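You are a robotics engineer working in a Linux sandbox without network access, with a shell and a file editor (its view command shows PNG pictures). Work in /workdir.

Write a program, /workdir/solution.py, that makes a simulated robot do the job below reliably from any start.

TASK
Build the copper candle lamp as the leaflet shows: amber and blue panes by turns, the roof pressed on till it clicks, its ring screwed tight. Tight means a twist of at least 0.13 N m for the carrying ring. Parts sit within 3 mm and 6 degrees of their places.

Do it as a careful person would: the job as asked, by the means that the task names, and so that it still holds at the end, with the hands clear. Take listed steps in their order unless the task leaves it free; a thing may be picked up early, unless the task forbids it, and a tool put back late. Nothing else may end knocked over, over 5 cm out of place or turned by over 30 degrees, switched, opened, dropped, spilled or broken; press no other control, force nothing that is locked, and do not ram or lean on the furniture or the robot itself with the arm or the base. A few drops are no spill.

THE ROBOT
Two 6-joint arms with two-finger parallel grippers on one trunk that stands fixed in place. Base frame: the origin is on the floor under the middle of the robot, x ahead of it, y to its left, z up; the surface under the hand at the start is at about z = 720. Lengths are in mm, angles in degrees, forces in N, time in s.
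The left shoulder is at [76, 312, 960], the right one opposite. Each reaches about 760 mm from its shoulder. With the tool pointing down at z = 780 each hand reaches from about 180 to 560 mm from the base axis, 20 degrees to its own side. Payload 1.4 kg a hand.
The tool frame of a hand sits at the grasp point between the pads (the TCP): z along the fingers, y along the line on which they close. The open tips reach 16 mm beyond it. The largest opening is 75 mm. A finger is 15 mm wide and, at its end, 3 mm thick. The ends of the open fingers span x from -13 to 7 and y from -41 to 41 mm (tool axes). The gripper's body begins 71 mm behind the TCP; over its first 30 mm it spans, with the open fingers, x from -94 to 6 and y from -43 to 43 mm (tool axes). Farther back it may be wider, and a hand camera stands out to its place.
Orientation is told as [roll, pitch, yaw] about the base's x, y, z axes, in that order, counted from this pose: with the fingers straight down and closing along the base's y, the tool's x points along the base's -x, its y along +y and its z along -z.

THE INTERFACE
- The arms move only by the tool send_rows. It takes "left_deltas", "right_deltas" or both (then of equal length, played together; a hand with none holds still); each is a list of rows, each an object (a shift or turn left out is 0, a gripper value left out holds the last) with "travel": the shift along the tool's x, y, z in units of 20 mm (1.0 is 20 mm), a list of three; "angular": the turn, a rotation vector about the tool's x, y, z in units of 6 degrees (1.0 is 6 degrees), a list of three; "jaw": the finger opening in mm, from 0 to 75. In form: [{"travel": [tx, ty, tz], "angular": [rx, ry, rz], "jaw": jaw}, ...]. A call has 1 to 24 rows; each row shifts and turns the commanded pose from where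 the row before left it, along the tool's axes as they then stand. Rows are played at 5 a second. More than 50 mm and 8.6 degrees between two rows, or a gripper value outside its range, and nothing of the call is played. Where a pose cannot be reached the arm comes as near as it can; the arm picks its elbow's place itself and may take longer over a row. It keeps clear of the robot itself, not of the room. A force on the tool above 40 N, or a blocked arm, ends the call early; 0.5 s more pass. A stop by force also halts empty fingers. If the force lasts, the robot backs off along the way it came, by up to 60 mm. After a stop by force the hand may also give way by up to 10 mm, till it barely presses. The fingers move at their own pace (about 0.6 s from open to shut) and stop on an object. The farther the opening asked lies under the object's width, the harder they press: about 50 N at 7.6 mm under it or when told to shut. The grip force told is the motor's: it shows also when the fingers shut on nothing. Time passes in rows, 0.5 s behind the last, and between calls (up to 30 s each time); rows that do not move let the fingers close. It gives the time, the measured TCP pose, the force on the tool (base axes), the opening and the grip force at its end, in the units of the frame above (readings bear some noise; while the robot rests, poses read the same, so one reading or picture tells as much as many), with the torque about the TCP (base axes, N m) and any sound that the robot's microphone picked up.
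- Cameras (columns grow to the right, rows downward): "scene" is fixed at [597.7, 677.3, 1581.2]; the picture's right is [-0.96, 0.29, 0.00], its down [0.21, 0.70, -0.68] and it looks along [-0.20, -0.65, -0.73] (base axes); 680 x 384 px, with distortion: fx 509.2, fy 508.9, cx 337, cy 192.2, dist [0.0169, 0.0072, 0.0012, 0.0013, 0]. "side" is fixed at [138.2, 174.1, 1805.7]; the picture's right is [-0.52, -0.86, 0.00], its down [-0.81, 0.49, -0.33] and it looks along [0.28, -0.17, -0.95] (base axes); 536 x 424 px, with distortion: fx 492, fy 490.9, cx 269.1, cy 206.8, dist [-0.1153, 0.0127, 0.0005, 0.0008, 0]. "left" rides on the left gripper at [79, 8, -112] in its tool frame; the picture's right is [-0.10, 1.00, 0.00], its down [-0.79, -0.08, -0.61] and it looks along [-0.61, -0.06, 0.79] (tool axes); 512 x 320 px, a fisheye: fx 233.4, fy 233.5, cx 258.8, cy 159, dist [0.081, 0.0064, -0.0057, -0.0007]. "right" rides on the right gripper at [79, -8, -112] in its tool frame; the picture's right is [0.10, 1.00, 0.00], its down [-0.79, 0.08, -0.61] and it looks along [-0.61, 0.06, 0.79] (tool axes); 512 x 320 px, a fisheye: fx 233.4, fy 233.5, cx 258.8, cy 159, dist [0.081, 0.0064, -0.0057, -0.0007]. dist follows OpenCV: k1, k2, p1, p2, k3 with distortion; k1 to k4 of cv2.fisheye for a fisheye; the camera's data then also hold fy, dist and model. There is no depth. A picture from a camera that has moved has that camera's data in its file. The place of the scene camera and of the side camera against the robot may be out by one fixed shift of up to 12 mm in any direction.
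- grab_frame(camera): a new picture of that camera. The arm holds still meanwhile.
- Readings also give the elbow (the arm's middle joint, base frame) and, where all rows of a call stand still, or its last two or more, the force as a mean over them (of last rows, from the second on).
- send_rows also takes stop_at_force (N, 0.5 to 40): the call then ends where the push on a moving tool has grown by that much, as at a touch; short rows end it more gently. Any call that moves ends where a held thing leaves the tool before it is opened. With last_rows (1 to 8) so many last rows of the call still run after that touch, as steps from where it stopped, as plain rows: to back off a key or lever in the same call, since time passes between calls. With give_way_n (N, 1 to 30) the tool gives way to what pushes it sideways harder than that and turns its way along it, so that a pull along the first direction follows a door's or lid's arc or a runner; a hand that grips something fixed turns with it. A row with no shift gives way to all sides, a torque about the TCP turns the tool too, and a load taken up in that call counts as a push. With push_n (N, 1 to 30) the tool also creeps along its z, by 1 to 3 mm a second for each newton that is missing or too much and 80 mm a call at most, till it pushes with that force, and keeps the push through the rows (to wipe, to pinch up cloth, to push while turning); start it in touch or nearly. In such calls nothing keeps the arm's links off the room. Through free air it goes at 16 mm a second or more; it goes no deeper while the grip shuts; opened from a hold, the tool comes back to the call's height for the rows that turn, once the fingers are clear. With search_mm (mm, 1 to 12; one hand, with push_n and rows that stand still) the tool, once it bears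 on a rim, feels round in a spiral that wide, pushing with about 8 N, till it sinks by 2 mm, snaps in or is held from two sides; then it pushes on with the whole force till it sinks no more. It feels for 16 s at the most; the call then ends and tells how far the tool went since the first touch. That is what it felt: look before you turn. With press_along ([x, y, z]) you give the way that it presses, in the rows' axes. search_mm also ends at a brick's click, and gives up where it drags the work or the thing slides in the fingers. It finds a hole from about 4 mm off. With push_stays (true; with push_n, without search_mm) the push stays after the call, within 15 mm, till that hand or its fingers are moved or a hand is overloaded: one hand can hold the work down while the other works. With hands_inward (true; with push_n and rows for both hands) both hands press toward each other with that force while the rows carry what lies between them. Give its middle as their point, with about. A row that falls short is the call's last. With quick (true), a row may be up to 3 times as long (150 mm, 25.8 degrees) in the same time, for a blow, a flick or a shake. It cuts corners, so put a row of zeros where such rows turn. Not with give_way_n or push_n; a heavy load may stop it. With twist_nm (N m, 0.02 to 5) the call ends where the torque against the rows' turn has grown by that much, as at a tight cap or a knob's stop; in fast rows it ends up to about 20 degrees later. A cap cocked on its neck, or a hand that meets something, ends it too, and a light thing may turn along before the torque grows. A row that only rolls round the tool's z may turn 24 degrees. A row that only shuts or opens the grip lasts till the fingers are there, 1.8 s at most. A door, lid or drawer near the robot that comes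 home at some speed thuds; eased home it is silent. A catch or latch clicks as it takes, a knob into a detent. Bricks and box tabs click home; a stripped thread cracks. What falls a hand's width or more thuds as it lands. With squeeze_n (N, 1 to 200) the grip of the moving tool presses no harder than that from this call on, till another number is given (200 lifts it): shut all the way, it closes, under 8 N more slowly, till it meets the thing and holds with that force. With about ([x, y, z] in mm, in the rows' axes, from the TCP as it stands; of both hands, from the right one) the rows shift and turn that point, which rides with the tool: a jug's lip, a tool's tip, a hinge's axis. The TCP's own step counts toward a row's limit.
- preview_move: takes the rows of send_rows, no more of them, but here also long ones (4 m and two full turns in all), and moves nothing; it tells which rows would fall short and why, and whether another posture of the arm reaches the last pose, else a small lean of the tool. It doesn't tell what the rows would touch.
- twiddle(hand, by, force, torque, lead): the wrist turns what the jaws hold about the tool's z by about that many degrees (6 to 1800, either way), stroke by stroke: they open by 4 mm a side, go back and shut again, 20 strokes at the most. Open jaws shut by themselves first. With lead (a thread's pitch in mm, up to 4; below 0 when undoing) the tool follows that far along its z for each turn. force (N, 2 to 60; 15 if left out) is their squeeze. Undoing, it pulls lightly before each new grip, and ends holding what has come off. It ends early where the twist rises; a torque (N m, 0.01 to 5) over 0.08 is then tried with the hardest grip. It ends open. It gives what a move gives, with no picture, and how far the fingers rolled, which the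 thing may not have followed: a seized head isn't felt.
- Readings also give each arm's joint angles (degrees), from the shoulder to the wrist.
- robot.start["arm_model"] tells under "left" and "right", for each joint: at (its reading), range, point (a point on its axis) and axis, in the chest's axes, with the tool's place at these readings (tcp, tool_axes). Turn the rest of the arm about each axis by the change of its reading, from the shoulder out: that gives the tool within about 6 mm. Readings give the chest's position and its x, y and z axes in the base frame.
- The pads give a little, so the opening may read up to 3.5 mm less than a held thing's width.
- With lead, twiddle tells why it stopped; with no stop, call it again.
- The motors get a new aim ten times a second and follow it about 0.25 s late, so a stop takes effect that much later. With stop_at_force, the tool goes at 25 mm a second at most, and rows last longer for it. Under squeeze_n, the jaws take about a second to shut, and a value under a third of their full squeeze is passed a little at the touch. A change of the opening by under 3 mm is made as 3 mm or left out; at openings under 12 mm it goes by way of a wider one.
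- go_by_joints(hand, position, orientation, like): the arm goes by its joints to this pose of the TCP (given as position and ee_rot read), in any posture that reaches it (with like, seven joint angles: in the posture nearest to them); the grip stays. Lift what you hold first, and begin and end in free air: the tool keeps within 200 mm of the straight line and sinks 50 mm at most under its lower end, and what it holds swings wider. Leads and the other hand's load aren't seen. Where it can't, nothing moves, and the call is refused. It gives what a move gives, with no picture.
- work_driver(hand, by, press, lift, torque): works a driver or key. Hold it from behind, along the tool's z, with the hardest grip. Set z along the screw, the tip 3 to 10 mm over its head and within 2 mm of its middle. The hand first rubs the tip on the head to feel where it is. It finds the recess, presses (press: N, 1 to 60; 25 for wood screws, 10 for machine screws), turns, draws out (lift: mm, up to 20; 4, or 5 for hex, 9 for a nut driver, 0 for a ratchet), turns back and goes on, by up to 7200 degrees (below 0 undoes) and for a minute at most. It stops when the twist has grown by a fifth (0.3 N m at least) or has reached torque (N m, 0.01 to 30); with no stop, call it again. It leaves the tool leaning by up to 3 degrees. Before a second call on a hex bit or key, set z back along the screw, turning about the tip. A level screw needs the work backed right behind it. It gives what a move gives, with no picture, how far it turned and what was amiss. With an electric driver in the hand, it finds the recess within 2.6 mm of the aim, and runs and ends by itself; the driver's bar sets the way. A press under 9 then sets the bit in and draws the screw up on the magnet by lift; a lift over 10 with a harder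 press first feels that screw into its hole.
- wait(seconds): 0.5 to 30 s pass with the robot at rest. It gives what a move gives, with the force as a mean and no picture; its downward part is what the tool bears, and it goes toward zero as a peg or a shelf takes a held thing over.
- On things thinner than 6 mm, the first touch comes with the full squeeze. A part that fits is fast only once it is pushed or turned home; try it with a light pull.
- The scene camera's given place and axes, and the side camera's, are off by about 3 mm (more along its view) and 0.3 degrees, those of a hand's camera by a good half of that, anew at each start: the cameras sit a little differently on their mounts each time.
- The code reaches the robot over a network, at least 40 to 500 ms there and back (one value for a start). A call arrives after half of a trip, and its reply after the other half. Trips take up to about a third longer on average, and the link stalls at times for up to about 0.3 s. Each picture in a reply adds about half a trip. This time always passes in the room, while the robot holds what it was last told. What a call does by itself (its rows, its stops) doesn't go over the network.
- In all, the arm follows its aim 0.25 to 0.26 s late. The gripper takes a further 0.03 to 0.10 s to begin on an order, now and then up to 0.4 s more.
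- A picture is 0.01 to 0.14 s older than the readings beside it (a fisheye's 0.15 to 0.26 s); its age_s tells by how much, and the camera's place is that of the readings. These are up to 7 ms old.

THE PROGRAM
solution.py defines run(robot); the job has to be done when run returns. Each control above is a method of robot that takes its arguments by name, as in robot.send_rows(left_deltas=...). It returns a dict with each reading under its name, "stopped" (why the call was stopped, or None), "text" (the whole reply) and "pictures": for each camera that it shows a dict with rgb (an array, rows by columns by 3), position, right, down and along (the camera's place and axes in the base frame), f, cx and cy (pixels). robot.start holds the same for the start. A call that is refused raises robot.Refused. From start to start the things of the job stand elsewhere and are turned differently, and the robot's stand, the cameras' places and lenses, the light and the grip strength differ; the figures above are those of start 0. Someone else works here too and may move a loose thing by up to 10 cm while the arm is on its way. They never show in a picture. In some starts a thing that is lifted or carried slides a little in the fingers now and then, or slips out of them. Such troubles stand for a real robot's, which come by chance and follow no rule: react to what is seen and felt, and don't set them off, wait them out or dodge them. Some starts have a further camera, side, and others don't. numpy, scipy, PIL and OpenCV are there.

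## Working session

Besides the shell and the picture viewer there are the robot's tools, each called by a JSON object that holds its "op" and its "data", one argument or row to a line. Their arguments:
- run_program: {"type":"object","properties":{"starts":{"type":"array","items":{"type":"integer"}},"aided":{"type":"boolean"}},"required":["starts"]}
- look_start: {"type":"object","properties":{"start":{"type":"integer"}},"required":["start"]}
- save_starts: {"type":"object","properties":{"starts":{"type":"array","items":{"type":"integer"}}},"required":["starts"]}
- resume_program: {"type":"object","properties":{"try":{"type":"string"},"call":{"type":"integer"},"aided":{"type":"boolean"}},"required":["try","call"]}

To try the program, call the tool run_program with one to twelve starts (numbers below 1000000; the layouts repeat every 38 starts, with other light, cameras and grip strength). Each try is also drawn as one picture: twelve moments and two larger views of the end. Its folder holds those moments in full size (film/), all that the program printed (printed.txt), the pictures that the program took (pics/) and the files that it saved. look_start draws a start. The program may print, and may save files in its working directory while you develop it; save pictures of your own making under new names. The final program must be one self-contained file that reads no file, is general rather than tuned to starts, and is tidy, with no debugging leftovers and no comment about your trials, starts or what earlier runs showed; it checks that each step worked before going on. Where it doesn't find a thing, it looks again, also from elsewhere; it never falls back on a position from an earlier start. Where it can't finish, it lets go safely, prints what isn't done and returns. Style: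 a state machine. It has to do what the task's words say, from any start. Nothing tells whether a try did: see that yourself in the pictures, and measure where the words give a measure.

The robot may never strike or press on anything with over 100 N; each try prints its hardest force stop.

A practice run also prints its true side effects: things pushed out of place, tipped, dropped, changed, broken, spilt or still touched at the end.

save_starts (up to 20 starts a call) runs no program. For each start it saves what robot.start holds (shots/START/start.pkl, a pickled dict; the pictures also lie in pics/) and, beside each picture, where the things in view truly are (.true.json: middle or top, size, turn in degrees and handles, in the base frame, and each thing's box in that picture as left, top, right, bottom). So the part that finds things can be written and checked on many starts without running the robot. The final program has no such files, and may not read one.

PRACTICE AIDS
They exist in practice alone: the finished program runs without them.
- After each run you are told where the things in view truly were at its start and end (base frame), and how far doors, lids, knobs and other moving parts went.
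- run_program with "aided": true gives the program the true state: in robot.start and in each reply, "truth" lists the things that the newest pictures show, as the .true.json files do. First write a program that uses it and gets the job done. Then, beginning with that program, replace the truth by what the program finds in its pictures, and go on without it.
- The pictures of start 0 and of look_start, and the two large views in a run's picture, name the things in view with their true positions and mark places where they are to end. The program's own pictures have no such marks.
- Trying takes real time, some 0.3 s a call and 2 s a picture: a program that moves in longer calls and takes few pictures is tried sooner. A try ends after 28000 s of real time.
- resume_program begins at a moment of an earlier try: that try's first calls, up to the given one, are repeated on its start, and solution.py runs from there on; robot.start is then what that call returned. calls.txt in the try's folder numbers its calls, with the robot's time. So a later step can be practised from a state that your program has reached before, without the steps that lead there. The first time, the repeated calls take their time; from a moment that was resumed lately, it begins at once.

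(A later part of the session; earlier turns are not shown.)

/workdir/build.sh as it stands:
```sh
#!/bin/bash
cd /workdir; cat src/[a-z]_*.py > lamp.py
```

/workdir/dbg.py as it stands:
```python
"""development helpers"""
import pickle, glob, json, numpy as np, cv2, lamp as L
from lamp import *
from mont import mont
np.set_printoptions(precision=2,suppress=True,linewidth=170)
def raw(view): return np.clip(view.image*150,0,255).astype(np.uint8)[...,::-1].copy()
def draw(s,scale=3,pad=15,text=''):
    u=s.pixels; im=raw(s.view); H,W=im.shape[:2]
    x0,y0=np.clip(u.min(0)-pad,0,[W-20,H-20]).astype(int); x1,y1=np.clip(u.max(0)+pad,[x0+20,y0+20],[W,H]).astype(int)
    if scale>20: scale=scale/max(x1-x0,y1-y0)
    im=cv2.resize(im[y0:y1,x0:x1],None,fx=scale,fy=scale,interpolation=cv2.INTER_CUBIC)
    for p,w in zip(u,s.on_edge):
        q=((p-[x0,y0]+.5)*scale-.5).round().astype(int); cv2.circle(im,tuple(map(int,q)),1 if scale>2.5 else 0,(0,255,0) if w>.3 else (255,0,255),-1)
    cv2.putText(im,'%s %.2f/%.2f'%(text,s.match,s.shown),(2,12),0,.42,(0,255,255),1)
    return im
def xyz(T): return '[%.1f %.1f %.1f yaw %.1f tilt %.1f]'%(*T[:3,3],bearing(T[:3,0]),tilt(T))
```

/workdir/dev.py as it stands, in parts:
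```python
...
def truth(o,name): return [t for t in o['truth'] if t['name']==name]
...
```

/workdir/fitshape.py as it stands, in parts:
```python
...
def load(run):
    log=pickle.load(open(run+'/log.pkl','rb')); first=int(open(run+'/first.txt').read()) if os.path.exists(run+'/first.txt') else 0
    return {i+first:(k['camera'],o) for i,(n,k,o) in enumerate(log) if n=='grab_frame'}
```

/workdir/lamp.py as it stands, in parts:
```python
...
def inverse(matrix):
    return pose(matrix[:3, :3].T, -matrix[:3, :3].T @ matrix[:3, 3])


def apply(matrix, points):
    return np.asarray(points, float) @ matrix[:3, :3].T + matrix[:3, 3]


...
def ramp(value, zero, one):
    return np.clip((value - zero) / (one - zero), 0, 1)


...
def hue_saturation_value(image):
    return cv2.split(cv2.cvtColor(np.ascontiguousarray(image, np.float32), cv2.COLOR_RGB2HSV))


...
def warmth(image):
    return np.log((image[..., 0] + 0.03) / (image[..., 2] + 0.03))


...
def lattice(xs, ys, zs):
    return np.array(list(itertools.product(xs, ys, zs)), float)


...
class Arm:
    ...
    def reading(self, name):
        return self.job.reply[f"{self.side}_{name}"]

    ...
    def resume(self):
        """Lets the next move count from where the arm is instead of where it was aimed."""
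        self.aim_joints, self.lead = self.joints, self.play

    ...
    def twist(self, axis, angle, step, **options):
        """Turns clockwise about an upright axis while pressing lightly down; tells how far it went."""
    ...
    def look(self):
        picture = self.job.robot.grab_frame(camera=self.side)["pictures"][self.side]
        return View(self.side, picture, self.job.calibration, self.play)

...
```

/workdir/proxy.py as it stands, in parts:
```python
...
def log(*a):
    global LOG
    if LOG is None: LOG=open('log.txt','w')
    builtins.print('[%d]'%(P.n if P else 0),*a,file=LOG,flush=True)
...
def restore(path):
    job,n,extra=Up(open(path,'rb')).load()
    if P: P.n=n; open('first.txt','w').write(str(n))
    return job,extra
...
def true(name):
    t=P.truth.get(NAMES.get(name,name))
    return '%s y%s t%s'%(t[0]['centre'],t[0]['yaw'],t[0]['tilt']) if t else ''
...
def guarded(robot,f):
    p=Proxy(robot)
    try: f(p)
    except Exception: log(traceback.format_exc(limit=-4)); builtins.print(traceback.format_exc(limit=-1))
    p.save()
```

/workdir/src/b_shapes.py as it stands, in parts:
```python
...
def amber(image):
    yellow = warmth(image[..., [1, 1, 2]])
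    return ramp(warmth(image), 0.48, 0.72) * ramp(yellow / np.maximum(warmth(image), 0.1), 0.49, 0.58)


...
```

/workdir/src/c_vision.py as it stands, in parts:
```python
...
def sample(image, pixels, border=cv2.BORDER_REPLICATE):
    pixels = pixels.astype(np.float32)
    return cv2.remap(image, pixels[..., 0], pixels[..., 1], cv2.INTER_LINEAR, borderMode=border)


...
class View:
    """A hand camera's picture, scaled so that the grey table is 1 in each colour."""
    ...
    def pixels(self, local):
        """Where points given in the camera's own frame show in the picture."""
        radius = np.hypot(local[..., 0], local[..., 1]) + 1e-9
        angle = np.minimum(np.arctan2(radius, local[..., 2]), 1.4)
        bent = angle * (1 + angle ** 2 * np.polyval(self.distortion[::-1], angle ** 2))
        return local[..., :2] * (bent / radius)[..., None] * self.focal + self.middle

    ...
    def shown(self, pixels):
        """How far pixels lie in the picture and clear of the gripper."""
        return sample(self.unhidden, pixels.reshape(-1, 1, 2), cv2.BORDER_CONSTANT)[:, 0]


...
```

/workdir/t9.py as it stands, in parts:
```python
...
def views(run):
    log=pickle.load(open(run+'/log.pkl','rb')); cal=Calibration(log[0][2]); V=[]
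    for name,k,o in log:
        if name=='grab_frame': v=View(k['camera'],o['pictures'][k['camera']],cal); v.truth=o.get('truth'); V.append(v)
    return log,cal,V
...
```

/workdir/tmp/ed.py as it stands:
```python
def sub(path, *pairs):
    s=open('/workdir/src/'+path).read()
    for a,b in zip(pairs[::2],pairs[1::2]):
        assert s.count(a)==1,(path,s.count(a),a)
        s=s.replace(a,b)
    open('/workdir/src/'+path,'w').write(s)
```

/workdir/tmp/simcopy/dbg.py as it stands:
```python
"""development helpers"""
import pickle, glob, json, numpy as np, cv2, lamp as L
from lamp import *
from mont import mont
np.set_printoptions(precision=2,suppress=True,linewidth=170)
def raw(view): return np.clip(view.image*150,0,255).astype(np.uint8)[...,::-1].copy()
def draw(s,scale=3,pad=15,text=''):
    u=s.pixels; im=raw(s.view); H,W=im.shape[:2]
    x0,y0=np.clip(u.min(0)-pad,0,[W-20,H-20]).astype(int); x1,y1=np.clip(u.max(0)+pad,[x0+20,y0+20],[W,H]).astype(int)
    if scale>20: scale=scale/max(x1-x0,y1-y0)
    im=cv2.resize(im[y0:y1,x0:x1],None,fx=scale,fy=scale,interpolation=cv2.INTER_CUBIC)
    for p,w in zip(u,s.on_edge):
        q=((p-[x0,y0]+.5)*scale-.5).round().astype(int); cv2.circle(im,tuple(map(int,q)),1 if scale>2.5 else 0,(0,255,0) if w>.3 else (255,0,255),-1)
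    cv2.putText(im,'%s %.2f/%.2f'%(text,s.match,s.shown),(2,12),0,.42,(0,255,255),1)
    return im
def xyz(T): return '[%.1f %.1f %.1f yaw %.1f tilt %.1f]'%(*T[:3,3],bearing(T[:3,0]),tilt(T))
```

View /workdir/tmp/m.png

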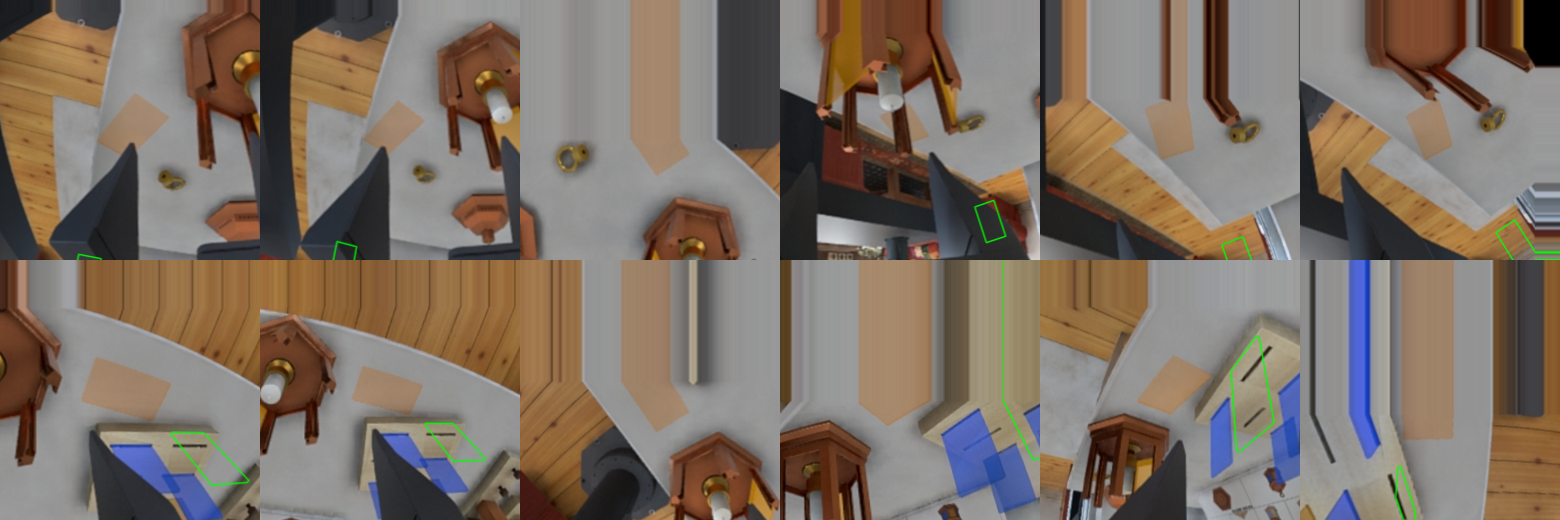

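```bash
cd /workdir && cat > t63.py <<'EOF'
from proxy import *
L.print=lambda *a: None
for d,k,e in (('runs/035_start41',242,298),('runs/035_start55',243,300)):
    lg=pickle.load(open(d+'/log.pkl','rb')); job,_=restore(d+'/snap_recover%d.pkl'%k)
    idx=[i for i in range(k,e) if lg[i][0]=='grab_frame']
    for i in idx[3:18]:
        v=View(lg[i][1]['camera'],lg[i][2]['pictures'][lg[i][1]['camera']],job.calibration)
        tr=[t for t in lg[i][2]['truth'] if t['name']=='amber pane' and t['centre'][2]<760]
        if not tr: continue
        px=v.pixels(apply(inverse(v.camera),np.array(tr[0]['centre'])+lattice((-8,0,8),(-8,0,8),(0,))))
        if v.shown(px).min()<0.9: continue
        c=np.median(sample(v.image,px[:,None])[:,0],0); im=c[None,None]
        print(i,c.round(2),'warm %.2f'%warmth(im)[0,0],'ratio %.2f'%(warmth(im[...,[1,1,2]])/warmth(im))[0,0],np.ravel(hue_saturation_value(im)).round(2))
# panes in run 033
for f in sorted(glob.glob('runs/033*/snap_drop*.pkl')):
    job,(name,views,truth)=restore(f)
    if 'pane' not in name: continue
    for t in truth[name.rsplit(' ',1)[0]]:
        if t['tilt']>60:
            for v in views[:3]:
                px=v.pixels(apply(inverse(v.camera),np.array(t['centre'])+lattice((-8,0,8),(-8,0,8),(0,))))
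                if v.shown(px).min()<0.9: continue
                c=np.median(sample(v.image,px[:,None])[:,0],0); im=c[None,None]
                print(f[5:],name,t['centre'],t['tilt'],c.round(2),'warm %.2f'%warmth(im)[0,0],'ratio %.2f'%(warmth(im[...,[1,1,2]])/warmth(im))[0,0])
EOF
python3 t63.py
```

```text
252 [1.07 0.89 0.73] warm 0.37 ratio 0.52 [28.2   0.32  1.07]
254 [1.07 0.89 0.73] warm 0.37 ratio 0.51 [27.97  0.32  1.07]
259 [0.93 0.75 0.6 ] warm 0.43 ratio 0.51 [27.14  0.36  0.93]
261 [1.07 0.88 0.69] warm 0.41 ratio 0.55 [29.8   0.35  1.07]
263 [1.06 0.88 0.7 ] warm 0.41 ratio 0.55 [29.71  0.34  1.06]
265 [1.05 0.86 0.68] warm 0.42 ratio 0.55 [29.65  0.36  1.05]
271 [1.04 0.87 0.71] warm 0.37 ratio 0.53 [29.13  0.32  1.04]
275 [1.07 0.87 0.68] warm 0.44 ratio 0.55 [29.53  0.37  1.07]
277 [1.08 0.9  0.74] warm 0.37 ratio 0.52 [28.44  0.32  1.08]
253 [1.07 0.88 0.71] warm 0.40 ratio 0.52 [28.42  0.34  1.07]
255 [1.07 0.88 0.71] warm 0.40 ratio 0.53 [29.12  0.34  1.07]
257 [1.06 0.87 0.69] warm 0.41 ratio 0.54 [29.17  0.34  1.06]
261 [1.13 0.91 0.7 ] warm 0.47 ratio 0.55 [29.45  0.38  1.13]
268 [1.02 0.85 0.68] warm 0.39 ratio 0.54 [29.22  0.33  1.02]
270 [1.09 0.9  0.73] warm 0.39 ratio 0.52 [28.46  0.33  1.09]
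272 [1.07 0.89 0.72] warm 0.39 ratio 0.53 [28.78  0.33  1.07]
274 [1.09 0.9  0.73] warm 0.38 ratio 0.52 [28.58  0.33  1.09]
278 [1.13 0.93 0.76] warm 0.38 ratio 0.52 [28.18  0.33  1.13]
281 [0.97 0.8  0.65] warm 0.38 ratio 0.52 [28.41  0.33  0.97]
033_start0/snap_drop187.pkl amber pane 3 [546.0, 217.0, 749.0] 86 [0.85 0.6  0.49] warm 0.53 ratio 0.35
033_start0/snap_drop187.pkl amber pane 3 [546.0, 217.0, 749.0] 86 [0.98 0.74 0.73] warm 0.28 ratio 0.03
033_start0/snap_drop187.pkl amber pane 3 [546.0, 217.0, 749.0] 86 [1.1  0.82 0.8 ] warm 0.31 ratio 0.05
033_start0/snap_drop187.pkl amber pane 3 [631.0, 185.0, 745.0] 90 [0.6  0.55 0.72] warm -0.17 ratio 1.50
033_start0/snap_drop187.pkl amber pane 3 [631.0, 185.0, 745.0] 90 [1.1  0.77 0.43] warm 0.90 ratio 0.61
033_start0/snap_drop187.pkl amber pane 3 [631.0, 185.0, 745.0] 90 [0.99 0.68 0.44] warm 0.79 ratio 0.54
033_start0/snap_drop210.pkl blue pane 1 [589.0, 199.0, 749.0] 86 [0.64 0.68 1.08] warm -0.51 ratio 0.89
033_start0/snap_drop210.pkl blue pane 1 [589.0, 199.0, 749.0] 86 [0.51 0.56 0.88] warm -0.52 ratio 0.85
033_start0/snap_drop210.pkl blue pane 1 [589.0, 199.0, 749.0] 86 [0.66 0.72 1.17] warm -0.55 ratio 0.85
033_start20/snap_drop188.pkl blue pane 1 [569.0, 228.0, 736.0] 107 [0.51 0.59 0.84] warm -0.47 ratio 0.71
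033_start20/snap_drop188.pkl blue pane 1 [569.0, 228.0, 736.0] 107 [0.51 0.58 0.85] warm -0.49 ratio 0.75
033_start20/snap_drop188.pkl blue pane 1 [569.0, 228.0, 736.0] 107 [0.52 0.58 0.86] warm -0.48 ratio 0.77
033_start6/snap_drop114.pkl amber pane 1 [559.0, 358.0, 736.0] 107 [0.91 0.66 0.44] warm 0.68 ratio 0.54
033_start6/snap_drop114.pkl amber pane 1 [559.0, 358.0, 736.0] 107 [0.94 0.67 0.44] warm 0.72 ratio 0.55
033_start6/snap_drop114.pkl amber pane 1 [559.0, 358.0, 736.0] 107 [0.94 0.69 0.47] warm 0.65 ratio 0.54
033_start6/snap_drop159.pkl amber pane 3 [559.0, 358.0, 736.0] 107 [0.34 0.56 1.23] warm -1.23 ratio 0.62
033_start6/snap_drop159.pkl amber pane 3 [559.0, 358.0, 736.0] 107 [0.89 0.64 0.45] warm 0.65 ratio 0.52
033_start6/snap_drop159.pkl amber pane 3 [559.0, 358.0, 736.0] 107 [0.91 0.67 0.46] warm 0.65 ratio 0.55
033_start6/snap_drop184.pkl blue pane 1 [518.0, 279.0, 743.0] 113 [0.41 0.48 0.71] warm -0.53 ratio 0.71
033_start6/snap_drop184.pkl blue pane 1 [518.0, 279.0, 743.0] 113 [0.4  0.48 0.76] warm -0.60 ratio 0.72
033_start6/snap_drop184.pkl blue pane 1 [518.0, 279.0, 743.0] 113 [0.41 0.5  0.81] warm -0.64 ratio 0.71
033_start9/snap_drop121.pkl amber pane 1 [639.0, 324.0, 736.0] 107 [0.87 0.65 0.48] warm 0.58 ratio 0.51
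033_start9/snap_drop121.pkl amber pane 1 [639.0, 324.0, 736.0] 107 [0.88 0.65 0.47] warm 0.59 ratio 0.51
033_start9/snap_drop121.pkl amber pane 1 [639.0, 324.0, 736.0] 107 [0.88 0.64 0.47] warm 0.60 ratio 0.50
033_start9/snap_drop143.pkl blue pane 2 [587.0, 337.0, 752.0] 83 [0.56 0.59 1.07] warm -0.63 ratio 0.91
033_start9/snap_drop143.pkl blue pane 2 [587.0, 337.0, 752.0] 83 [0.62 0.66 1.15] warm -0.61 ratio 0.89
033_start9/snap_drop143.pkl blue pane 2 [587.0, 337.0, 752.0] 83 [0.55 0.59 1.11] warm -0.67 ratio 0.90
033_start9/snap_drop166.pkl amber pane 3 [539.0, 350.0, 749.0] 85 [1.11 0.8  0.62] warm 0.56 ratio 0.43
033_start9/snap_drop166.pkl amber pane 3 [539.0, 350.0, 749.0] 85 [1.03 0.78 0.67] warm 0.42 ratio 0.34
033_start9/snap_drop166.pkl amber pane 3 [539.0, 350.0, 749.0] 85 [1.16 0.84 0.66] warm 0.55 ratio 0.44
033_start9/snap_drop166.pkl amber pane 3 [643.0, 322.0, 735.0] 106 [0.33 0.45 0.87] warm -0.91 ratio 0.69
033_start9/snap_drop166.pkl amber pane 3 [643.0, 322.0, 735.0] 106 [0.9  0.66 0.47] warm 0.63 ratio 0.51
033_start9/snap_drop166.pkl amber pane 3 [643.0, 322.0, 735.0] 106 [0.42 0.51 0.93] warm -0.75 ratio 0.77
033_start9/snap_drop190.pkl blue pane 1 [590.0, 336.0, 751.0] 83 [0.6  0.62 0.99] warm -0.48 ratio 0.94
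033_start9/snap_drop190.pkl blue pane 1 [590.0, 336.0, 751.0] 83 [0.52 0.58 1.  ] warm -0.63 ratio 0.83
033_start9/snap_drop190.pkl blue pane 1 [590.0, 336.0, 751.0] 83 [0.48 0.54 0.97] warm -0.67 ratio 0.84
033_start9/snap_drop190.pkl blue pane 1 [616.0, 229.0, 736.0] 106 [0.54 0.59 0.81] warm -0.40 ratio 0.79
033_start9/snap_drop190.pkl blue pane 1 [616.0, 229.0, 736.0] 106 [0.53 0.61 0.91] warm -0.52 ratio 0.74
033_start9/snap_drop190.pkl blue pane 1 [616.0, 229.0, 736.0] 106 [0.52 0.59 0.82] warm -0.43 ratio 0.74
```

```bash
cd /workdir/tmp && cat > e2.py <<'EOF'
from ed import sub
sub('b_shapes.py',
'''    yellow = warmth(image[..., [1, 1, 2]])
    return ramp(warmth(image), 0.48, 0.72) * ramp(yellow / np.maximum(warmth(image), 0.1), 0.49, 0.58)
''','''    """A pane is deep yellow while it stands and pale orange when it lies."""
    warm = warmth(image)
    yellow = warmth(image[..., [1, 1, 2]]) / np.maximum(warm, 0.1)
    pale = ramp(warm, 0.22, 0.34) * ramp(yellow, 0.4, 0.48) * ramp(yellow, 0.7, 0.6) * ramp(image[..., 0], 0.65, 0.85)
    return np.maximum(ramp(warm, 0.48, 0.72) * ramp(yellow, 0.49, 0.58), pale)
''')
EOF
python3 e2.py && cd .. && ./build.sh && python3 t62.py && cp tmp/m.png tmp/a.png && python3 t48.py | cut -c1-170
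```

```text
runs/035_start41 [242, 248, 250, 252, 254, 256, 259, 261, 263, 265, 268, 271, 273, 275, 277, 279, 282, 284, 286, 288, 291, 293, 296] 255.0 [346.  34. 790.] ([301.0, -92.0, 721.0], 90, -20.0)
3 [(0.4, 0.51, [302.0, -89.0, 723.0], 90), (0.34, 0.31, [306.0, -86.0, 728.0], 88), (0.13, 0.25, [309.0, -67.0, 722.0], 90), (0.07, 0.19, [316.0, -48.0, 722.0], 90)] 1s
7 [(0.46, 0.6, [304.0, -88.0, 728.0], 90), (0.31, 0.52, [302.0, -89.0, 723.0], 90), (0.14, 0.28, [306.0, -77.0, 723.0], 90), (0.07, 0.22, [313.0, -55.0, 722.0], 90)] 2s
10 [(0.51, 0.53, [306.0, -81.0, 720.0], 89), (0.47, 0.56, [306.0, -79.0, 722.0], 90), (0.2, 0.5, [300.0, -103.0, 722.0], 90), (0.18, 0.46, [313.0, -63.0, 722.0], 90)] 2s
runs/035_start55 [243, 249, 251, 253, 255, 257, 259, 261, 263, 266, 268, 270, 272, 274, 276, 278, 281, 283, 285, 287, 289, 292, 294, 297] 351.0 [434. 108. 789.] ([426.0, 213.0, 721.0], 90, 179.0)
3 [(0.58, 0.65, [427.0, 208.0, 727.0], 91), (0.55, 0.65, [428.0, 209.0, 724.0], 90), (0.21, 0.38, [428.0, 190.0, 723.0], 90), (0.16, 0.3, [429.0, 229.0, 723.0], 90)] 1s
7 [(0.65, 0.77, [427.0, 216.0, 721.0], 90), (0.61, 0.76, [426.0, 216.0, 721.0], 90), (0.21, 0.36, [428.0, 194.0, 723.0], 90), (0.16, 0.36, [427.0, 231.0, 721.0], 90)] 2s
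10 [(0.49, 0.59, [426.0, 207.0, 721.0], 90), (0.45, 0.58, [425.0, 206.0, 723.0], 90), (0.19, 0.22, [457.0, 316.0, 778.0], 1), (0.16, 0.31, [425.0, 190.0, 722.0], 90)] 2s
start0 candle 5 [0.53 0.09 0.07] m0.86 [361. 104. 747.] tilt 0  | true [ 7. -8.  3.] 0 | 156  left 1.00 meet=False 0s 1s
start0 holder 5 [0.61 0.1  0.09] m0.90 [ 382. -222.  735.] tilt 84  | true [ 1. -3.  2.] 96 | 6  right 0.37 meet=True 0s 3s
start0 amber pane 1 5 [0.61 0.53 0.2 ] m0.82 [591. 206. 791.] tilt 0  | true [  6. -10.   2.] 0 | 3  left 0.43 meet=True 1s 1s
start0 blue pane 2 5 [0.68 0.63 0.01] m0.90 [544. 225. 791.] tilt 1  | true [ 8. -9.  2.] 0 | 4  left 0.57 meet=True 1s 1s
start0 amber pane 3 5 [0.29 0.24 0.05] m0.35 [501. 244. 773.] tilt 0 slot | true [ 45. -27. -24.] 86 | 5  left 0.53 meet=False 1s 0s
start0 blue pane 1 5 [0.84 0.57 0.13] m0.90 [561. 120. 773.] tilt 3  | true [ 5. -3.  4.] 0 | 1  left 0.29 meet=True 1s 1s
start20 candle 5 [0.4  0.06 0.05] m0.80 [403. -21. 749.] tilt 0  | true [ 2. -2.  1.] 0 | 111  left 0.97 meet=False 0s 1s
start20 holder 5 [0.04 0.04 0.03] m0.27 [ 286. -102.  737.] tilt 84  | true [-103.  -82. -720.] 96 | 12  right 0.36 meet=True 0s 3s
start20 amber pane 1 5 [0.83 0.63 0.07] m0.85 [497. 307. 778.] tilt 0 slot | true [ 7. -6. -1.] 0 | 4  left 0.53 meet=False 1s 0s
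start20 blue pane 2 5 [0.54 0.42 0.12] m0.84 [470. 300. 776.] tilt 25  | true [12. -3.  7.] 34 | 7  left 0.48 meet=True 1s 1s
start20 amber pane 3 5 [0.51 0.49 0.05] m0.66 [401. 283. 779.] tilt 2 slot | true [ 7. -6.  4.] 9 | 5  left 0.53 meet=False 1s 0s
start20 blue pane 1 5 [0.87 0.31 0.22] m0.94 [562. 234. 733.] tilt 73  | true [ 7. -6.  3.] 107 | 4  left 0.44 meet=True 1s 1s
start6 candle 5 [0.5  0.08 0.07] m0.79 [286. 294. 749.] tilt 0  | true [-1. -2.  1.] 0 | 65  left 0.92 meet=False 0s 1s
start6 holder 5 [0.57 0.11 0.11] m0.92 [456. 178. 735.] tilt 84  | true [-1.  0.  2.] 96 | 5  left 0.35 meet=True 0s 3s
start6 amber pane 1 5 [0.87 0.31 0.15] m0.95 [560. 359. 735.] tilt 73  | true [-1. -1.  1.] 107 | 1  left 0.36 meet=True 1s 1s
start6 blue pane 2 5 [0.71 0.44 0.16] m0.92 [462. 383. 785.] tilt 10  | true [-2. -1. -1.] 10 | 1  left 0.52 meet=True 1s 1s
start6 amber pane 3 5 [0.66 0.56 0.06] m0.89 [411. 386. 777.] tilt 1 slot | true [-2. -2. -0.] 0 | 5  left 0.61 meet=False 1s 0s
start6 blue pane 1 5 [0.84 0.17 0.17] m0.93 [519. 279. 743.] tilt 67  | true [-1.  0.  0.] 113 | 6  left 0.59 meet=True 1s 1s
start9 candle 5 [0.35 0.08 0.07] m0.89 [318. 119. 750.] tilt 0  | true [ 4. -7.  0.] 0 | 146  left 0.99 meet=False 0s 1s
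start9 holder 5 [0.57 0.13 0.09] m0.88 [ 410. -113.  738.] tilt 84  | true [-0. -2. -1.] 96 | 26  right 0.39 meet=True 0s 3s
start9 amber pane 1 5 [0.8  0.35 0.27] m0.90 [633. 333. 735.] tilt 72  | true [ 6. -9.  1.] 107 | 0  1s 0s
start9 blue pane 2 5 [0.69 0.26 0.11] m0.90 [582. 347. 755.] tilt 84  | true [  5. -10.  -3.] 83 | 8  left 0.48 meet=True 1s 1s
start9 amber pane 3 5 [0.36 0.19 0.03] m0.65 [529. 364. 740.] tilt 77  | true [ 10. -14.   9.] 85 | 6  left 0.28 meet=True 1s 1s
start9 blue pane 1 5 [0.89 0.3  0.28] m0.95 [612. 237. 734.] tilt 73  | true [ 4. -8.  2.] 106 | 1  left 0.22 meet=True 1s 1s
```

View /workdir/tmp/a.png

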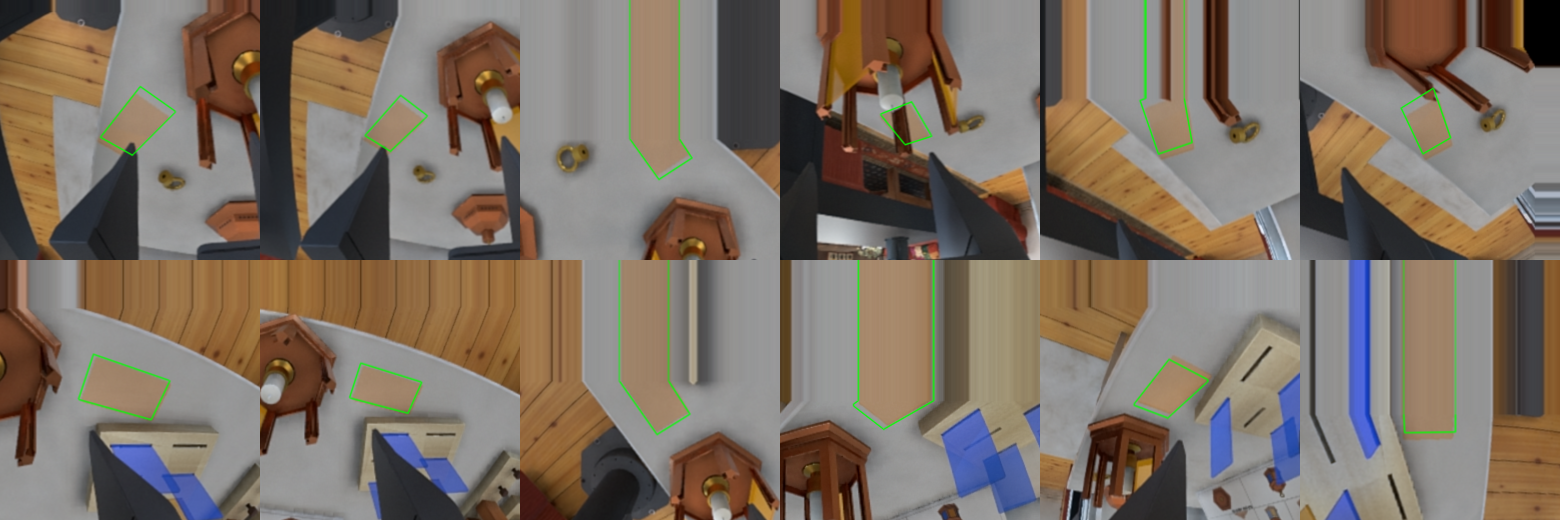

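```bash
cd /workdir && for d in runs/031_start{4,6,7,9,20} runs/035_start{53,56,57,59} runs/034_start41; do echo "== $d"; [ -f $d/log.txt ] && awk '/jaws .* 0 ->/{w=$6} /twist/{t=t" "$0} /stroke/{ n=split(t,a,"gone"); s=""; for(i=2;i<=n;i++){split(a[i],b," "); s=s" "b[1]"/"b[7]}; printf "%s w%s %s%s%s | ", substr($3,1,1), w, $4, s, ($6=="True"?" TIGHT":""); t=""}' $d/log.txt | tr -d ']' | tail -c 420; echo; done; cat solution.py; cat runs/036_start41/log.txt | cut -c1-200 | tail -30
```

```text
== runs/031_start4
l w5.5 90 89.9/0.02 | l w36.1 90 89.5/0.04 | l w5.3 90 89.4/0.02 | l w35.9 90 89.4/0.05 | l w5.3 90 89.7/0.05 | l w36.1 90 89.4/-0.01 | l w5.3 90 89.0/0.06 | l w36.1 90 89.2/0.05 | l w5.3 90 89.3/0.05 | l w36.1 90 89.3/0.02 | l w5.1 90 89.0/0.04 | l w35.9 105 104.1/0.26 | l w5.5 90 4.7/-0.15 21.6/0.53 TIGHT | 
== runs/031_start6
l w5.2 90 89.5/0.02 | l w35.9 90 90.0/0.06 | l w5.2 90 89.6/0.03 | l w36.1 90 90.0/0.06 | l w5.2 90 89.6/0.09 | l w35.9 90 89.5/0.04 | l w5.0 90 89.1/0.06 | l w36.1 105 104.6/0.07 | l w5.5 90 89.5/0.06 | l w35.9 90 89.8/0.06 | l w5.5 90 89.5/0.07 | l w35.9 90 81.8/-0.14 | l w5.0 90 10.8/-0.13 21.7/0.56 TIGHT | 
== runs/031_start7
l w5.3 90 90.2/0.11 | l w36.0 90 89.2/0.06 | l w5.3 90 89.4/0.05 | l w35.6 90 89.2/0.04 | l w5.3 90 89.1/0.06 | l w36.0 90 89.2/0.01 | l w5.3 90 89.2/0.07 | l w36.0 90 89.2/0.09 | l w5.3 90 89.6/0.06 | l w36.0 105 104.2/0.03 | l w5.0 75 74.2/0.04 | l w35.6 105 101.4/-0.1 | l w5.3 90 4.0/-0.24 21.8/0.41 TIGHT | 
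== runs/031_start9
l w5.0 90 89.0/0.04 | l w36.0 90 89.9/0.06 | l w5.4 90 89.1/0.03 | l w36.0 90 89.5/0.01 | l w5.0 90 89.6/0.06 | l w36.0 90 90.0/0.05 | l w5.4 90 89.5/0.06 | l w35.6 90 89.7/0.07 | l w5.0 90 89.6/0.07 | l w36.0 90 89.8/0.06 | l w5.4 90 89.7/0.05 | l w35.6 105 102.8/-0.26 | l w5.4 90 3.7/-0.22 22.0/0.45 TIGHT | 
== runs/031_start20
l w5.5 90 89.6/0.02 | l w35.8 90 89.6/0.07 | l w5.5 90 89.1/0.06 | l w36.0 90 89.6/0.07 | l w5.5 90 89.4/0.08 | l w36.0 90 89.5/0.08 | l w5.3 90 89.4/0.08 | l w36.0 105 104.6/0.06 | l w5.3 75 74.3/0.07 | l w36.0 105 104.7/0.08 | l w5.5 90 89.3/0.06 | l w36.0 90 83.6/-0.17 | l w5.5 90 9.2/0.04 22.0/0.51 TIGHT | 
== runs/035_start53
l w5.8 90 89.5/0.07 | l w36.0 90 89.5/0.07 | l w4.9 90 89.6/0.07 | l w35.9 90 89.5/0.04 | l w5.3 90 89.2/0.06 | l w36.0 90 89.1/0.0 | l w5.1 90 89.2/0.05 | l w36.0 90 89.1/0.06 | l w5.4 90 89.6/0.05 | l w35.9 105 104.6/0.02 | l w5.3 90 89.4/0.03 | l w36.0 90 85.4/-0.15 | l w5.3 90 4.4/-0.16 21.5/0.47 TIGHT | 
== runs/035_start56
l w5.6 90 89.2/0.07 | l w35.8 90 89.8/0.1 | l w5.3 90 89.1/0.03 | l w36.1 90 90.0/0.08 | l w5.3 90 89.1/0.03 | l w35.8 90 89.2/0.08 | l w5.3 90 89.3/0.04 | l w36.1 90 89.1/0.07 | l w5.3 90 89.5/0.07 | l w35.8 90 89.3/0.07 | l w5.3 90 89.1/0.06 | l w35.8 105 103.7/0.01 | l w5.3 90 3.0/-0.14 21.3/0.56 TIGHT | 
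== runs/035_start57
l w5.5 90 90.7/0.07 | l w36.1 90 88.9/0.06 | l w5.3 90 89.1/0.05 | l w36.1 90 88.8/0.04 | l w5.3 90 89.1/0.06 | l w36.1 90 88.8/0.1 | l w5.3 90 89.0/0.06 | l w36.1 90 88.2/0.09 | l w5.3 90 88.5/0.06 | l w36.1 90 88.3/0.08 | l w5.3 105 104.0/0.06 | l w36.1 90 88.1/0.23 | l w5.5 90 6.2/-0.21 21.6/0.54 TIGHT | 
== runs/035_start59
l w5.3 90 89.4/0.07 | l w36.1 75 74.2/0.05 | l w5.3 105 104.5/0.05 | l w35.7 90 89.5/0.07 | l w4.9 90 89.6/0.09 | l w35.7 90 88.9/0.08 | l w5.3 90 89.7/0.05 | l w35.7 90 89.4/0.03 | l w4.9 90 89.6/0.06 | l w35.7 90 89.5/0.05 | l w4.9 90 89.2/0.08 | l w36.1 105 102.3/-0.21 | l w5.3 90 3.9/-0.23 21.8/0.39 TIGHT | 
== runs/034_start41

import sys; sys.path.insert(0,'/workdir')
from proxy import *
def main(p):
    st=pickle.load(open('/workdir/shots/3/start.pkl','rb')); r=p.start; p.start=st
    j=Job(p); j.reply=r
    for a in j.arms.values(): a.resume(); log(a.side,a.reading('opening'),xyz(a.pose),a.reading('ft_torque'))
    a=min(j.arms.values(),key=lambda a:a.reading('opening')); axis=apply(a.pose,PAD)
    for push,angle,step,o in ((4,10,2.5,{}),(4,10,2.5,{}),(4,10,2.5,{}),(10,10,2.5,{}),(10,10,2.5,{}),(16,10,2.5,{}),(16,10,2.5,{})):
        a.resume(); start=a.pose
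        path=[a.joints_for(turn_about(axis,(0,0,-e))@start) for e in np.arange(step,angle+.1,step)]
        s=a.follow(path,push_n=push,press_along=list(-start[2,:3]),**o)
        log(push,'gone %.1f'%-turn_vector(a.pose@inverse(start))[2],a.reading('force'),a.reading('ft_torque'),true('frame'),true('ring'),j.reply.get('heard'))
def run(robot): guarded(robot,main)
[0] left 35.7 [377.0 59.3 959.9 yaw -170.9 tilt 145.9] [-0.11, -0.06, -0.21]
[0] right 35.0 [278.7 -243.4 1028.4 yaw -167.2 tilt 172.7] [-0.02, 0.02, -0.01]
[1] 4 gone 9.5 [-2.1, 0.0, -2.0] [0.04, -0.03, 0.03] [386.0, 75.0, 780.0] y132.0 t0 [386.0, 74.0, 940.0] y100.0 t0 None
[2] 4 gone 10.0 [2.2, 0.2, 1.9] [0.01, 0.03, 0.04] [386.0, 75.0, 780.0] y132.0 t0 [386.0, 75.0, 940.0] y100.0 t0 None
[3] 4 gone 10.3 [3.3, -0.2, 0.7] [0.01, 0.03, 0.08] [386.0, 75.0, 780.0] y132.0 t0 [386.0, 75.0, 940.0] y100.0 t0 None
[4] 10 gone 9.8 [1.2, -0.2, 1.6] [0.02, 0.05, 0.06] [386.0, 75.0, 780.0] y132.0 t0 [386.0, 75.0, 940.0] y100.0 t0 None
[5] 10 gone 10.2 [0.7, 0.6, -0.1] [-0.02, -0.02, 0.02] [386.0, 75.0, 780.0] y132.0 t0 [386.0, 75.0, 940.0] y100.0 t0 None
[6] 16 gone 9.7 [1.8, 0.5, 1.6] [0.01, 0.02, 0.05] [386.0, 75.0, 780.0] y132.0 t0 [386.0, 75.0, 940.0] y100.0 t0 None
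[7] 16 gone 10.0 [1.8, 1.6, 0.6] [-0.01, 0.02, 0.03] [386.0, 75.0, 780.0] y132.0 t0 [386.0, 75.0, 940.0] y100.0 t0 None
```

```bash
cd /workdir && ls runs/036_start41 runs/034_start41 | head -30; tail -12 runs/036_start41/calls.txt | cut -c1-150; echo; sed -n '440,520p' runs/034_start41/calls.txt | cut -c1-130 | head -90
```

```text
runs/034_start41:
calls.txt
film
film.png
pics
printed.txt
solution.py

runs/036_start41:
calls.txt
film
film.png
log.pkl
log.txt
printed.txt
solution.py
tiles.pkl
883 1353.2 s send_rows
884 1353.2 s grab_frame
885 1354.5 s send_rows
886 1356.2 s send_rows
887 1357.2 s send_rows
888 1358.7 s send_rows
889 1360.3 s send_rows
890 1361.7 s send_rows
891 1363.1 s send_rows
892 1364.5 s send_rows
893 1365.9 s send_rows
894 1367.3 s send_rows

440 667.1 s grab_frame
441 669.4 s send_rows
442 669.5 s grab_frame
443 670.8 s send_rows
444 672.4 s send_rows
445 677.0 s send_rows
446 678.0 s send_rows
447 679.6 s send_rows
448 679.7 s grab_frame
449 681.1 s send_rows
450 686.0 s send_rows
451 686.0 s grab_frame
452 688.1 s send_rows
453 688.3 s grab_frame
454 689.6 s send_rows
455 691.9 s send_rows
456 696.1 s send_rows
457 697.1 s send_rows
458 698.7 s send_rows
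459 698.8 s grab_frame
460 700.2 s send_rows
461 705.3 s send_rows
462 705.4 s grab_frame
463 707.7 s send_rows
464 707.8 s grab_frame
465 709.0 s send_rows
466 710.7 s send_rows
467 714.9 s send_rows
468 715.9 s send_rows
469 717.5 s send_rows
470 717.6 s grab_frame
471 719.0 s send_rows
472 723.6 s send_rows
473 723.7 s grab_frame
474 725.8 s send_rows
475 725.9 s grab_frame
476 727.2 s send_rows
477 729.1 s send_rows
478 733.5 s send_rows
479 734.6 s send_rows
480 736.3 s send_rows
481 736.4 s grab_frame
482 737.7 s send_rows
483 742.5 s send_rows
484 742.6 s grab_frame
485 744.9 s send_rows
486 745.0 s grab_frame
487 746.3 s send_rows
488 748.1 s send_rows
489 752.3 s send_rows
490 753.3 s send_rows
491 754.9 s send_rows
492 755.0 s grab_frame
493 756.4 s send_rows
494 760.8 s send_rows
495 760.9 s grab_frame
496 763.0 s send_rows
497 763.1 s grab_frame
498 764.4 s send_rows
499 766.7 s send_rows
500 770.9 s send_rows
501 771.9 s send_rows
502 773.5 s send_rows
503 773.6 s grab_frame
504 775.2 s send_rows
505 779.5 s send_rows
506 779.6 s grab_frame
507 781.9 s send_rows
508 782.0 s grab_frame
509 783.3 s send_rows
510 784.9 s send_rows
511 789.1 s send_rows
512 790.1 s send_rows
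513 791.8 s send_rows
514 791.9 s grab_frame
515 793.4 s send_rows
516 798.0 s send_rows
517 798.1 s grab_frame
518 800.2 s send_rows
519 800.3 s grab_frame
520 801.6 s send_rows
```

```bash
cd /workdir && python3 - <<'EOF'
L=[l.split() for l in open('runs/034_start41/calls.txt') if l[0].isdigit()]
t=[float(l[1]) for l in L]; k=[l[3][0] for l in L]; n=[int(l[0]) for l in L]
s=''
for i in range(400,len(L)):
    s+=(' |%d '%n[i] if k[i]=='g' else '%.1f,'%(t[i]-t[i-1]))
print(s)
EOF
```

```text
1.7, |402 1.6,1.4, |405 1.1,6.5,2.2,2.8, |410 1.8, |412 1.7, |414 1.3,2.2,1.0,1.8, |419 4.2,3.9,4.2, |423  |424 1.5, |426  |427  |428 1.3, |430 2.3, |432 4.6,4.3,1.0,1.6, |437 1.3,5.1, |440 2.3, |442 1.3,1.6,4.6,1.0,1.6, |448 1.4,4.9, |451 2.1, |453 1.3,2.3,4.2,1.0,1.6, |459 1.4,5.1, |462 2.3, |464 1.2,1.7,4.2,1.0,1.6, |470 1.4,4.6, |473 2.1, |475 1.3,1.9,4.4,1.1,1.7, |481 1.3,4.8, |484 2.3, |486 1.3,1.8,4.2,1.0,1.6, |492 1.4,4.4, |495 2.1, |497 1.3,2.3,4.2,1.0,1.6, |503 1.6,4.3, |506 2.3, |508 1.3,1.6,4.2,1.0,1.7, |514 1.5,4.6, |517 2.1, |519 1.3,2.1,4.3,1.0,1.7, |525 1.4,4.4, |528 2.3, |530 1.3,1.8,4.2,1.2,1.6, |536 1.4,4.4, |539 2.1, |541 1.3,2.1,4.2,1.0,1.6, |547 1.4,4.8, |550 2.3, |552 1.3,1.8,4.9,1.0,1.6, |558 1.5,4.8, |561 2.1, |563 1.3,1.9,4.9,1.0,1.6, |569 1.4,4.9, |572 2.1, |574 1.3,1.6,1.0,3.1,1.1,1.6, |581 1.1,1.3, |584 2.3, |586 1.3,1.7,3.0,2.6,1.2,1.6, |593 1.3,5.2, |596 2.3, |598 1.3,1.6,1.8,3.2,1.2,1.6, |605 1.7,1.0, |608 2.3, |610 1.3,2.2,4.1,1.4,1.0,1.6, |617 1.4,5.3, |620 2.3, |622 1.3,1.6,3.1,2.6,1.1,1.6, |629 1.3,5.1, |632 2.3, |634 1.3,1.6,1.8,3.1,1.0,1.6, |641 1.2,1.4, |644 2.3, |646 1.3,1.6,1.0,3.0,1.2,1.6, |653 1.5,1.2, |656 2.3, |658 1.3,1.9,3.8,1.0,1.6, |664 1.4,4.9, |667 2.3, |669 1.3,1.6,1.1,2.6,1.0,1.6, |676 1.3,1.6, |679 2.3, |681 1.3,1.6,1.2,2.7,1.2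,1.6, |688 1.2,4.5, |691 2.3, |693 1.3,1.6,3.4,3.2,1.0,1.6, |700 1.1,1.2, |703 2.2, |705 1.4,1.6,1.0,2.6,1.0,1.6, |712 1.3,4.2, |715 2.3, |717 1.3,1.6,4.0,2.6,1.2,1.6, |724 1.3,5.3, |727 2.3, |729 1.3,1.9,2.7,3.1,1.0,1.6, |736 1.2,1.3, |739 2.3, |741 1.3,1.6,1.0,2.6,1.2,1.6, |748 1.2,1.4, |751 2.3, |753 1.4,1.6,1.0,2.6,1.0,1.6, |760 1.2,1.6, |763 2.3, |765 1.3,1.6,3.4,2.8,1.2,1.6, |772 1.3,5.2, |775 2.3, |777 1.3,1.6,1.5,3.1,1.0,1.7, |784 1.2,1.2, |787 2.3, |789 1.3,1.6,1.0,2.7,1.0,1.6, |796 1.3,3.3, |799 2.3, |801 1.3,1.6,2.4,3.1,1.0,1.7, |808 1.2,1.2, |811 2.3, |813 1.3,1.6,1.0,3.5,1.2,1.7, |820 1.5,1.1, |823 2.3, |825 1.3,1.4,4.2,2.0,1.0,1.6, |832 1.4,5.1, |835 2.3, |837 1.3,1.6,3.0,2.6,1.2,1.6, |844 1.4,4.9, |847 2.3, |849 1.3,1.6,3.4,2.6,1.2,1.6, |856 1.4,5.1, |859 2.3, |861 1.3,1.6,3.1,3.1,1.1,1.6, |868 1.2,1.4, |871 2.3, |873 1.3,1.7,5.6,1.2,1.6, |879 1.3,4.3, |882 2.4, |884 1.3,1.7,1.0,3.4,1.2,1.6, |891 1.5,1.2, |894 2.1, |896 1.3,2.1,4.3,1.8,1.0,1.6, |903 1.1,1.7,4.0,1.0,
```

```bash
cd /workdir && cat > solution.py <<'EOF'
import sys; sys.path.insert(0,'/workdir')
from proxy import *
def main(p):
    st=pickle.load(open('/workdir/shots/3/start.pkl','rb')); r=p.start; p.start=st
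    j=Job(p); j.reply=r
    for a in j.arms.values(): a.resume(); log(a.side,a.reading('opening'),xyz(a.pose),a.reading('ft_torque'))
    a=j.arms['left']; axis=apply(a.pose,PAD); a.look()
    for k in range(8):
        g=a.twist(axis,7.5,2.5); o=a.reading('opening'),a.reading('grasp_force'),a.reading('force'),a.reading('ft_torque'); a.look()
        log('gone %.1f'%g,o,true('frame'),true('ring'),j.reply.get('heard'))
def run(robot): guarded(robot,main)
EOF
```

```text
(no output)
```

{"op": "resume_program", "data": {
  "try": "034_start41",
  "call": 576,
  "aided": true
}}

```text
start 41: the program ran to its end; ended at 910 s after 17 calls; force stops 0; side effects: tl ring is still touched; picture: runs/037_start41/film.png
truly, at the start (base frame, mm): copper frame middle [487.0, -27.0, 780.0], turned 95.0 degrees; candle holder middle [360.0, 5.0, 743.0], turned 163.0 degrees; short candle middle [313.0, 132.0, 750.0], turned -118.0 degrees; amber pane middle [433.0, 306.0, 777.0], turned -124.0 degrees; blue pane middle [384.0, 235.0, 777.0], turned -124.0 degrees; amber pane middle [426.0, 207.0, 777.0], turned -124.0 degrees; blue pane middle [474.0, 278.0, 777.0], turned -124.0 degrees; amber pane middle [516.0, 249.0, 777.0], turned -124.0 degrees; blue pane middle [467.0, 178.0, 777.0], turned -124.0 degrees; copper roof middle [564.0, -236.0, 765.0], turned -97.0 degrees; carrying ring middle [388.0, -171.0, 728.0], turned 51.0 degrees; button peg middle [390.0, 490.0, 748.0], turned 180.0 degrees; button peg middle [440.0, 490.0, 748.0], turned 180.0 degrees; cedar rail middle [495.0, 490.0, 801.0], turned -90.0 degrees; rail rack middle [475.0, 490.0, 733.0], turned -90.0 degrees; cedar rail middle [555.0, 490.0, 801.0], turned -90.0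 degrees
truly, at the end (base frame, mm): copper frame middle [392.0, 43.0, 782.0], turned 118.0 degrees; candle holder middle [392.0, 43.0, 758.0], turned -163.0 degrees; short candle middle [393.0, 44.0, 793.0], turned -137.0 degrees; amber pane middle [394.0, 97.0, 790.0], turned 178.0 degrees; blue pane middle [390.0, -11.0, 791.0], turned 178.0 degrees; amber pane middle [345.0, 18.0, 792.0], turned -62.0 degrees; blue pane middle [347.0, 72.0, 791.0], turned -122.0 degrees; amber pane middle [438.0, 14.0, 790.0], turned -122.0 degrees; blue pane middle [440.0, 68.0, 790.0], turned -62.0 degrees; copper roof middle [394.0, 44.0, 878.0], turned -2.0 degrees; carrying ring middle [396.0, 44.0, 942.0], turned 115.0 degrees; pane rack middle [450.0, 242.0, 732.0], turned -124.0 degrees; candle lamp leaflet middle [677.0, 87.0, 853.0], turned -91.0 degrees
```

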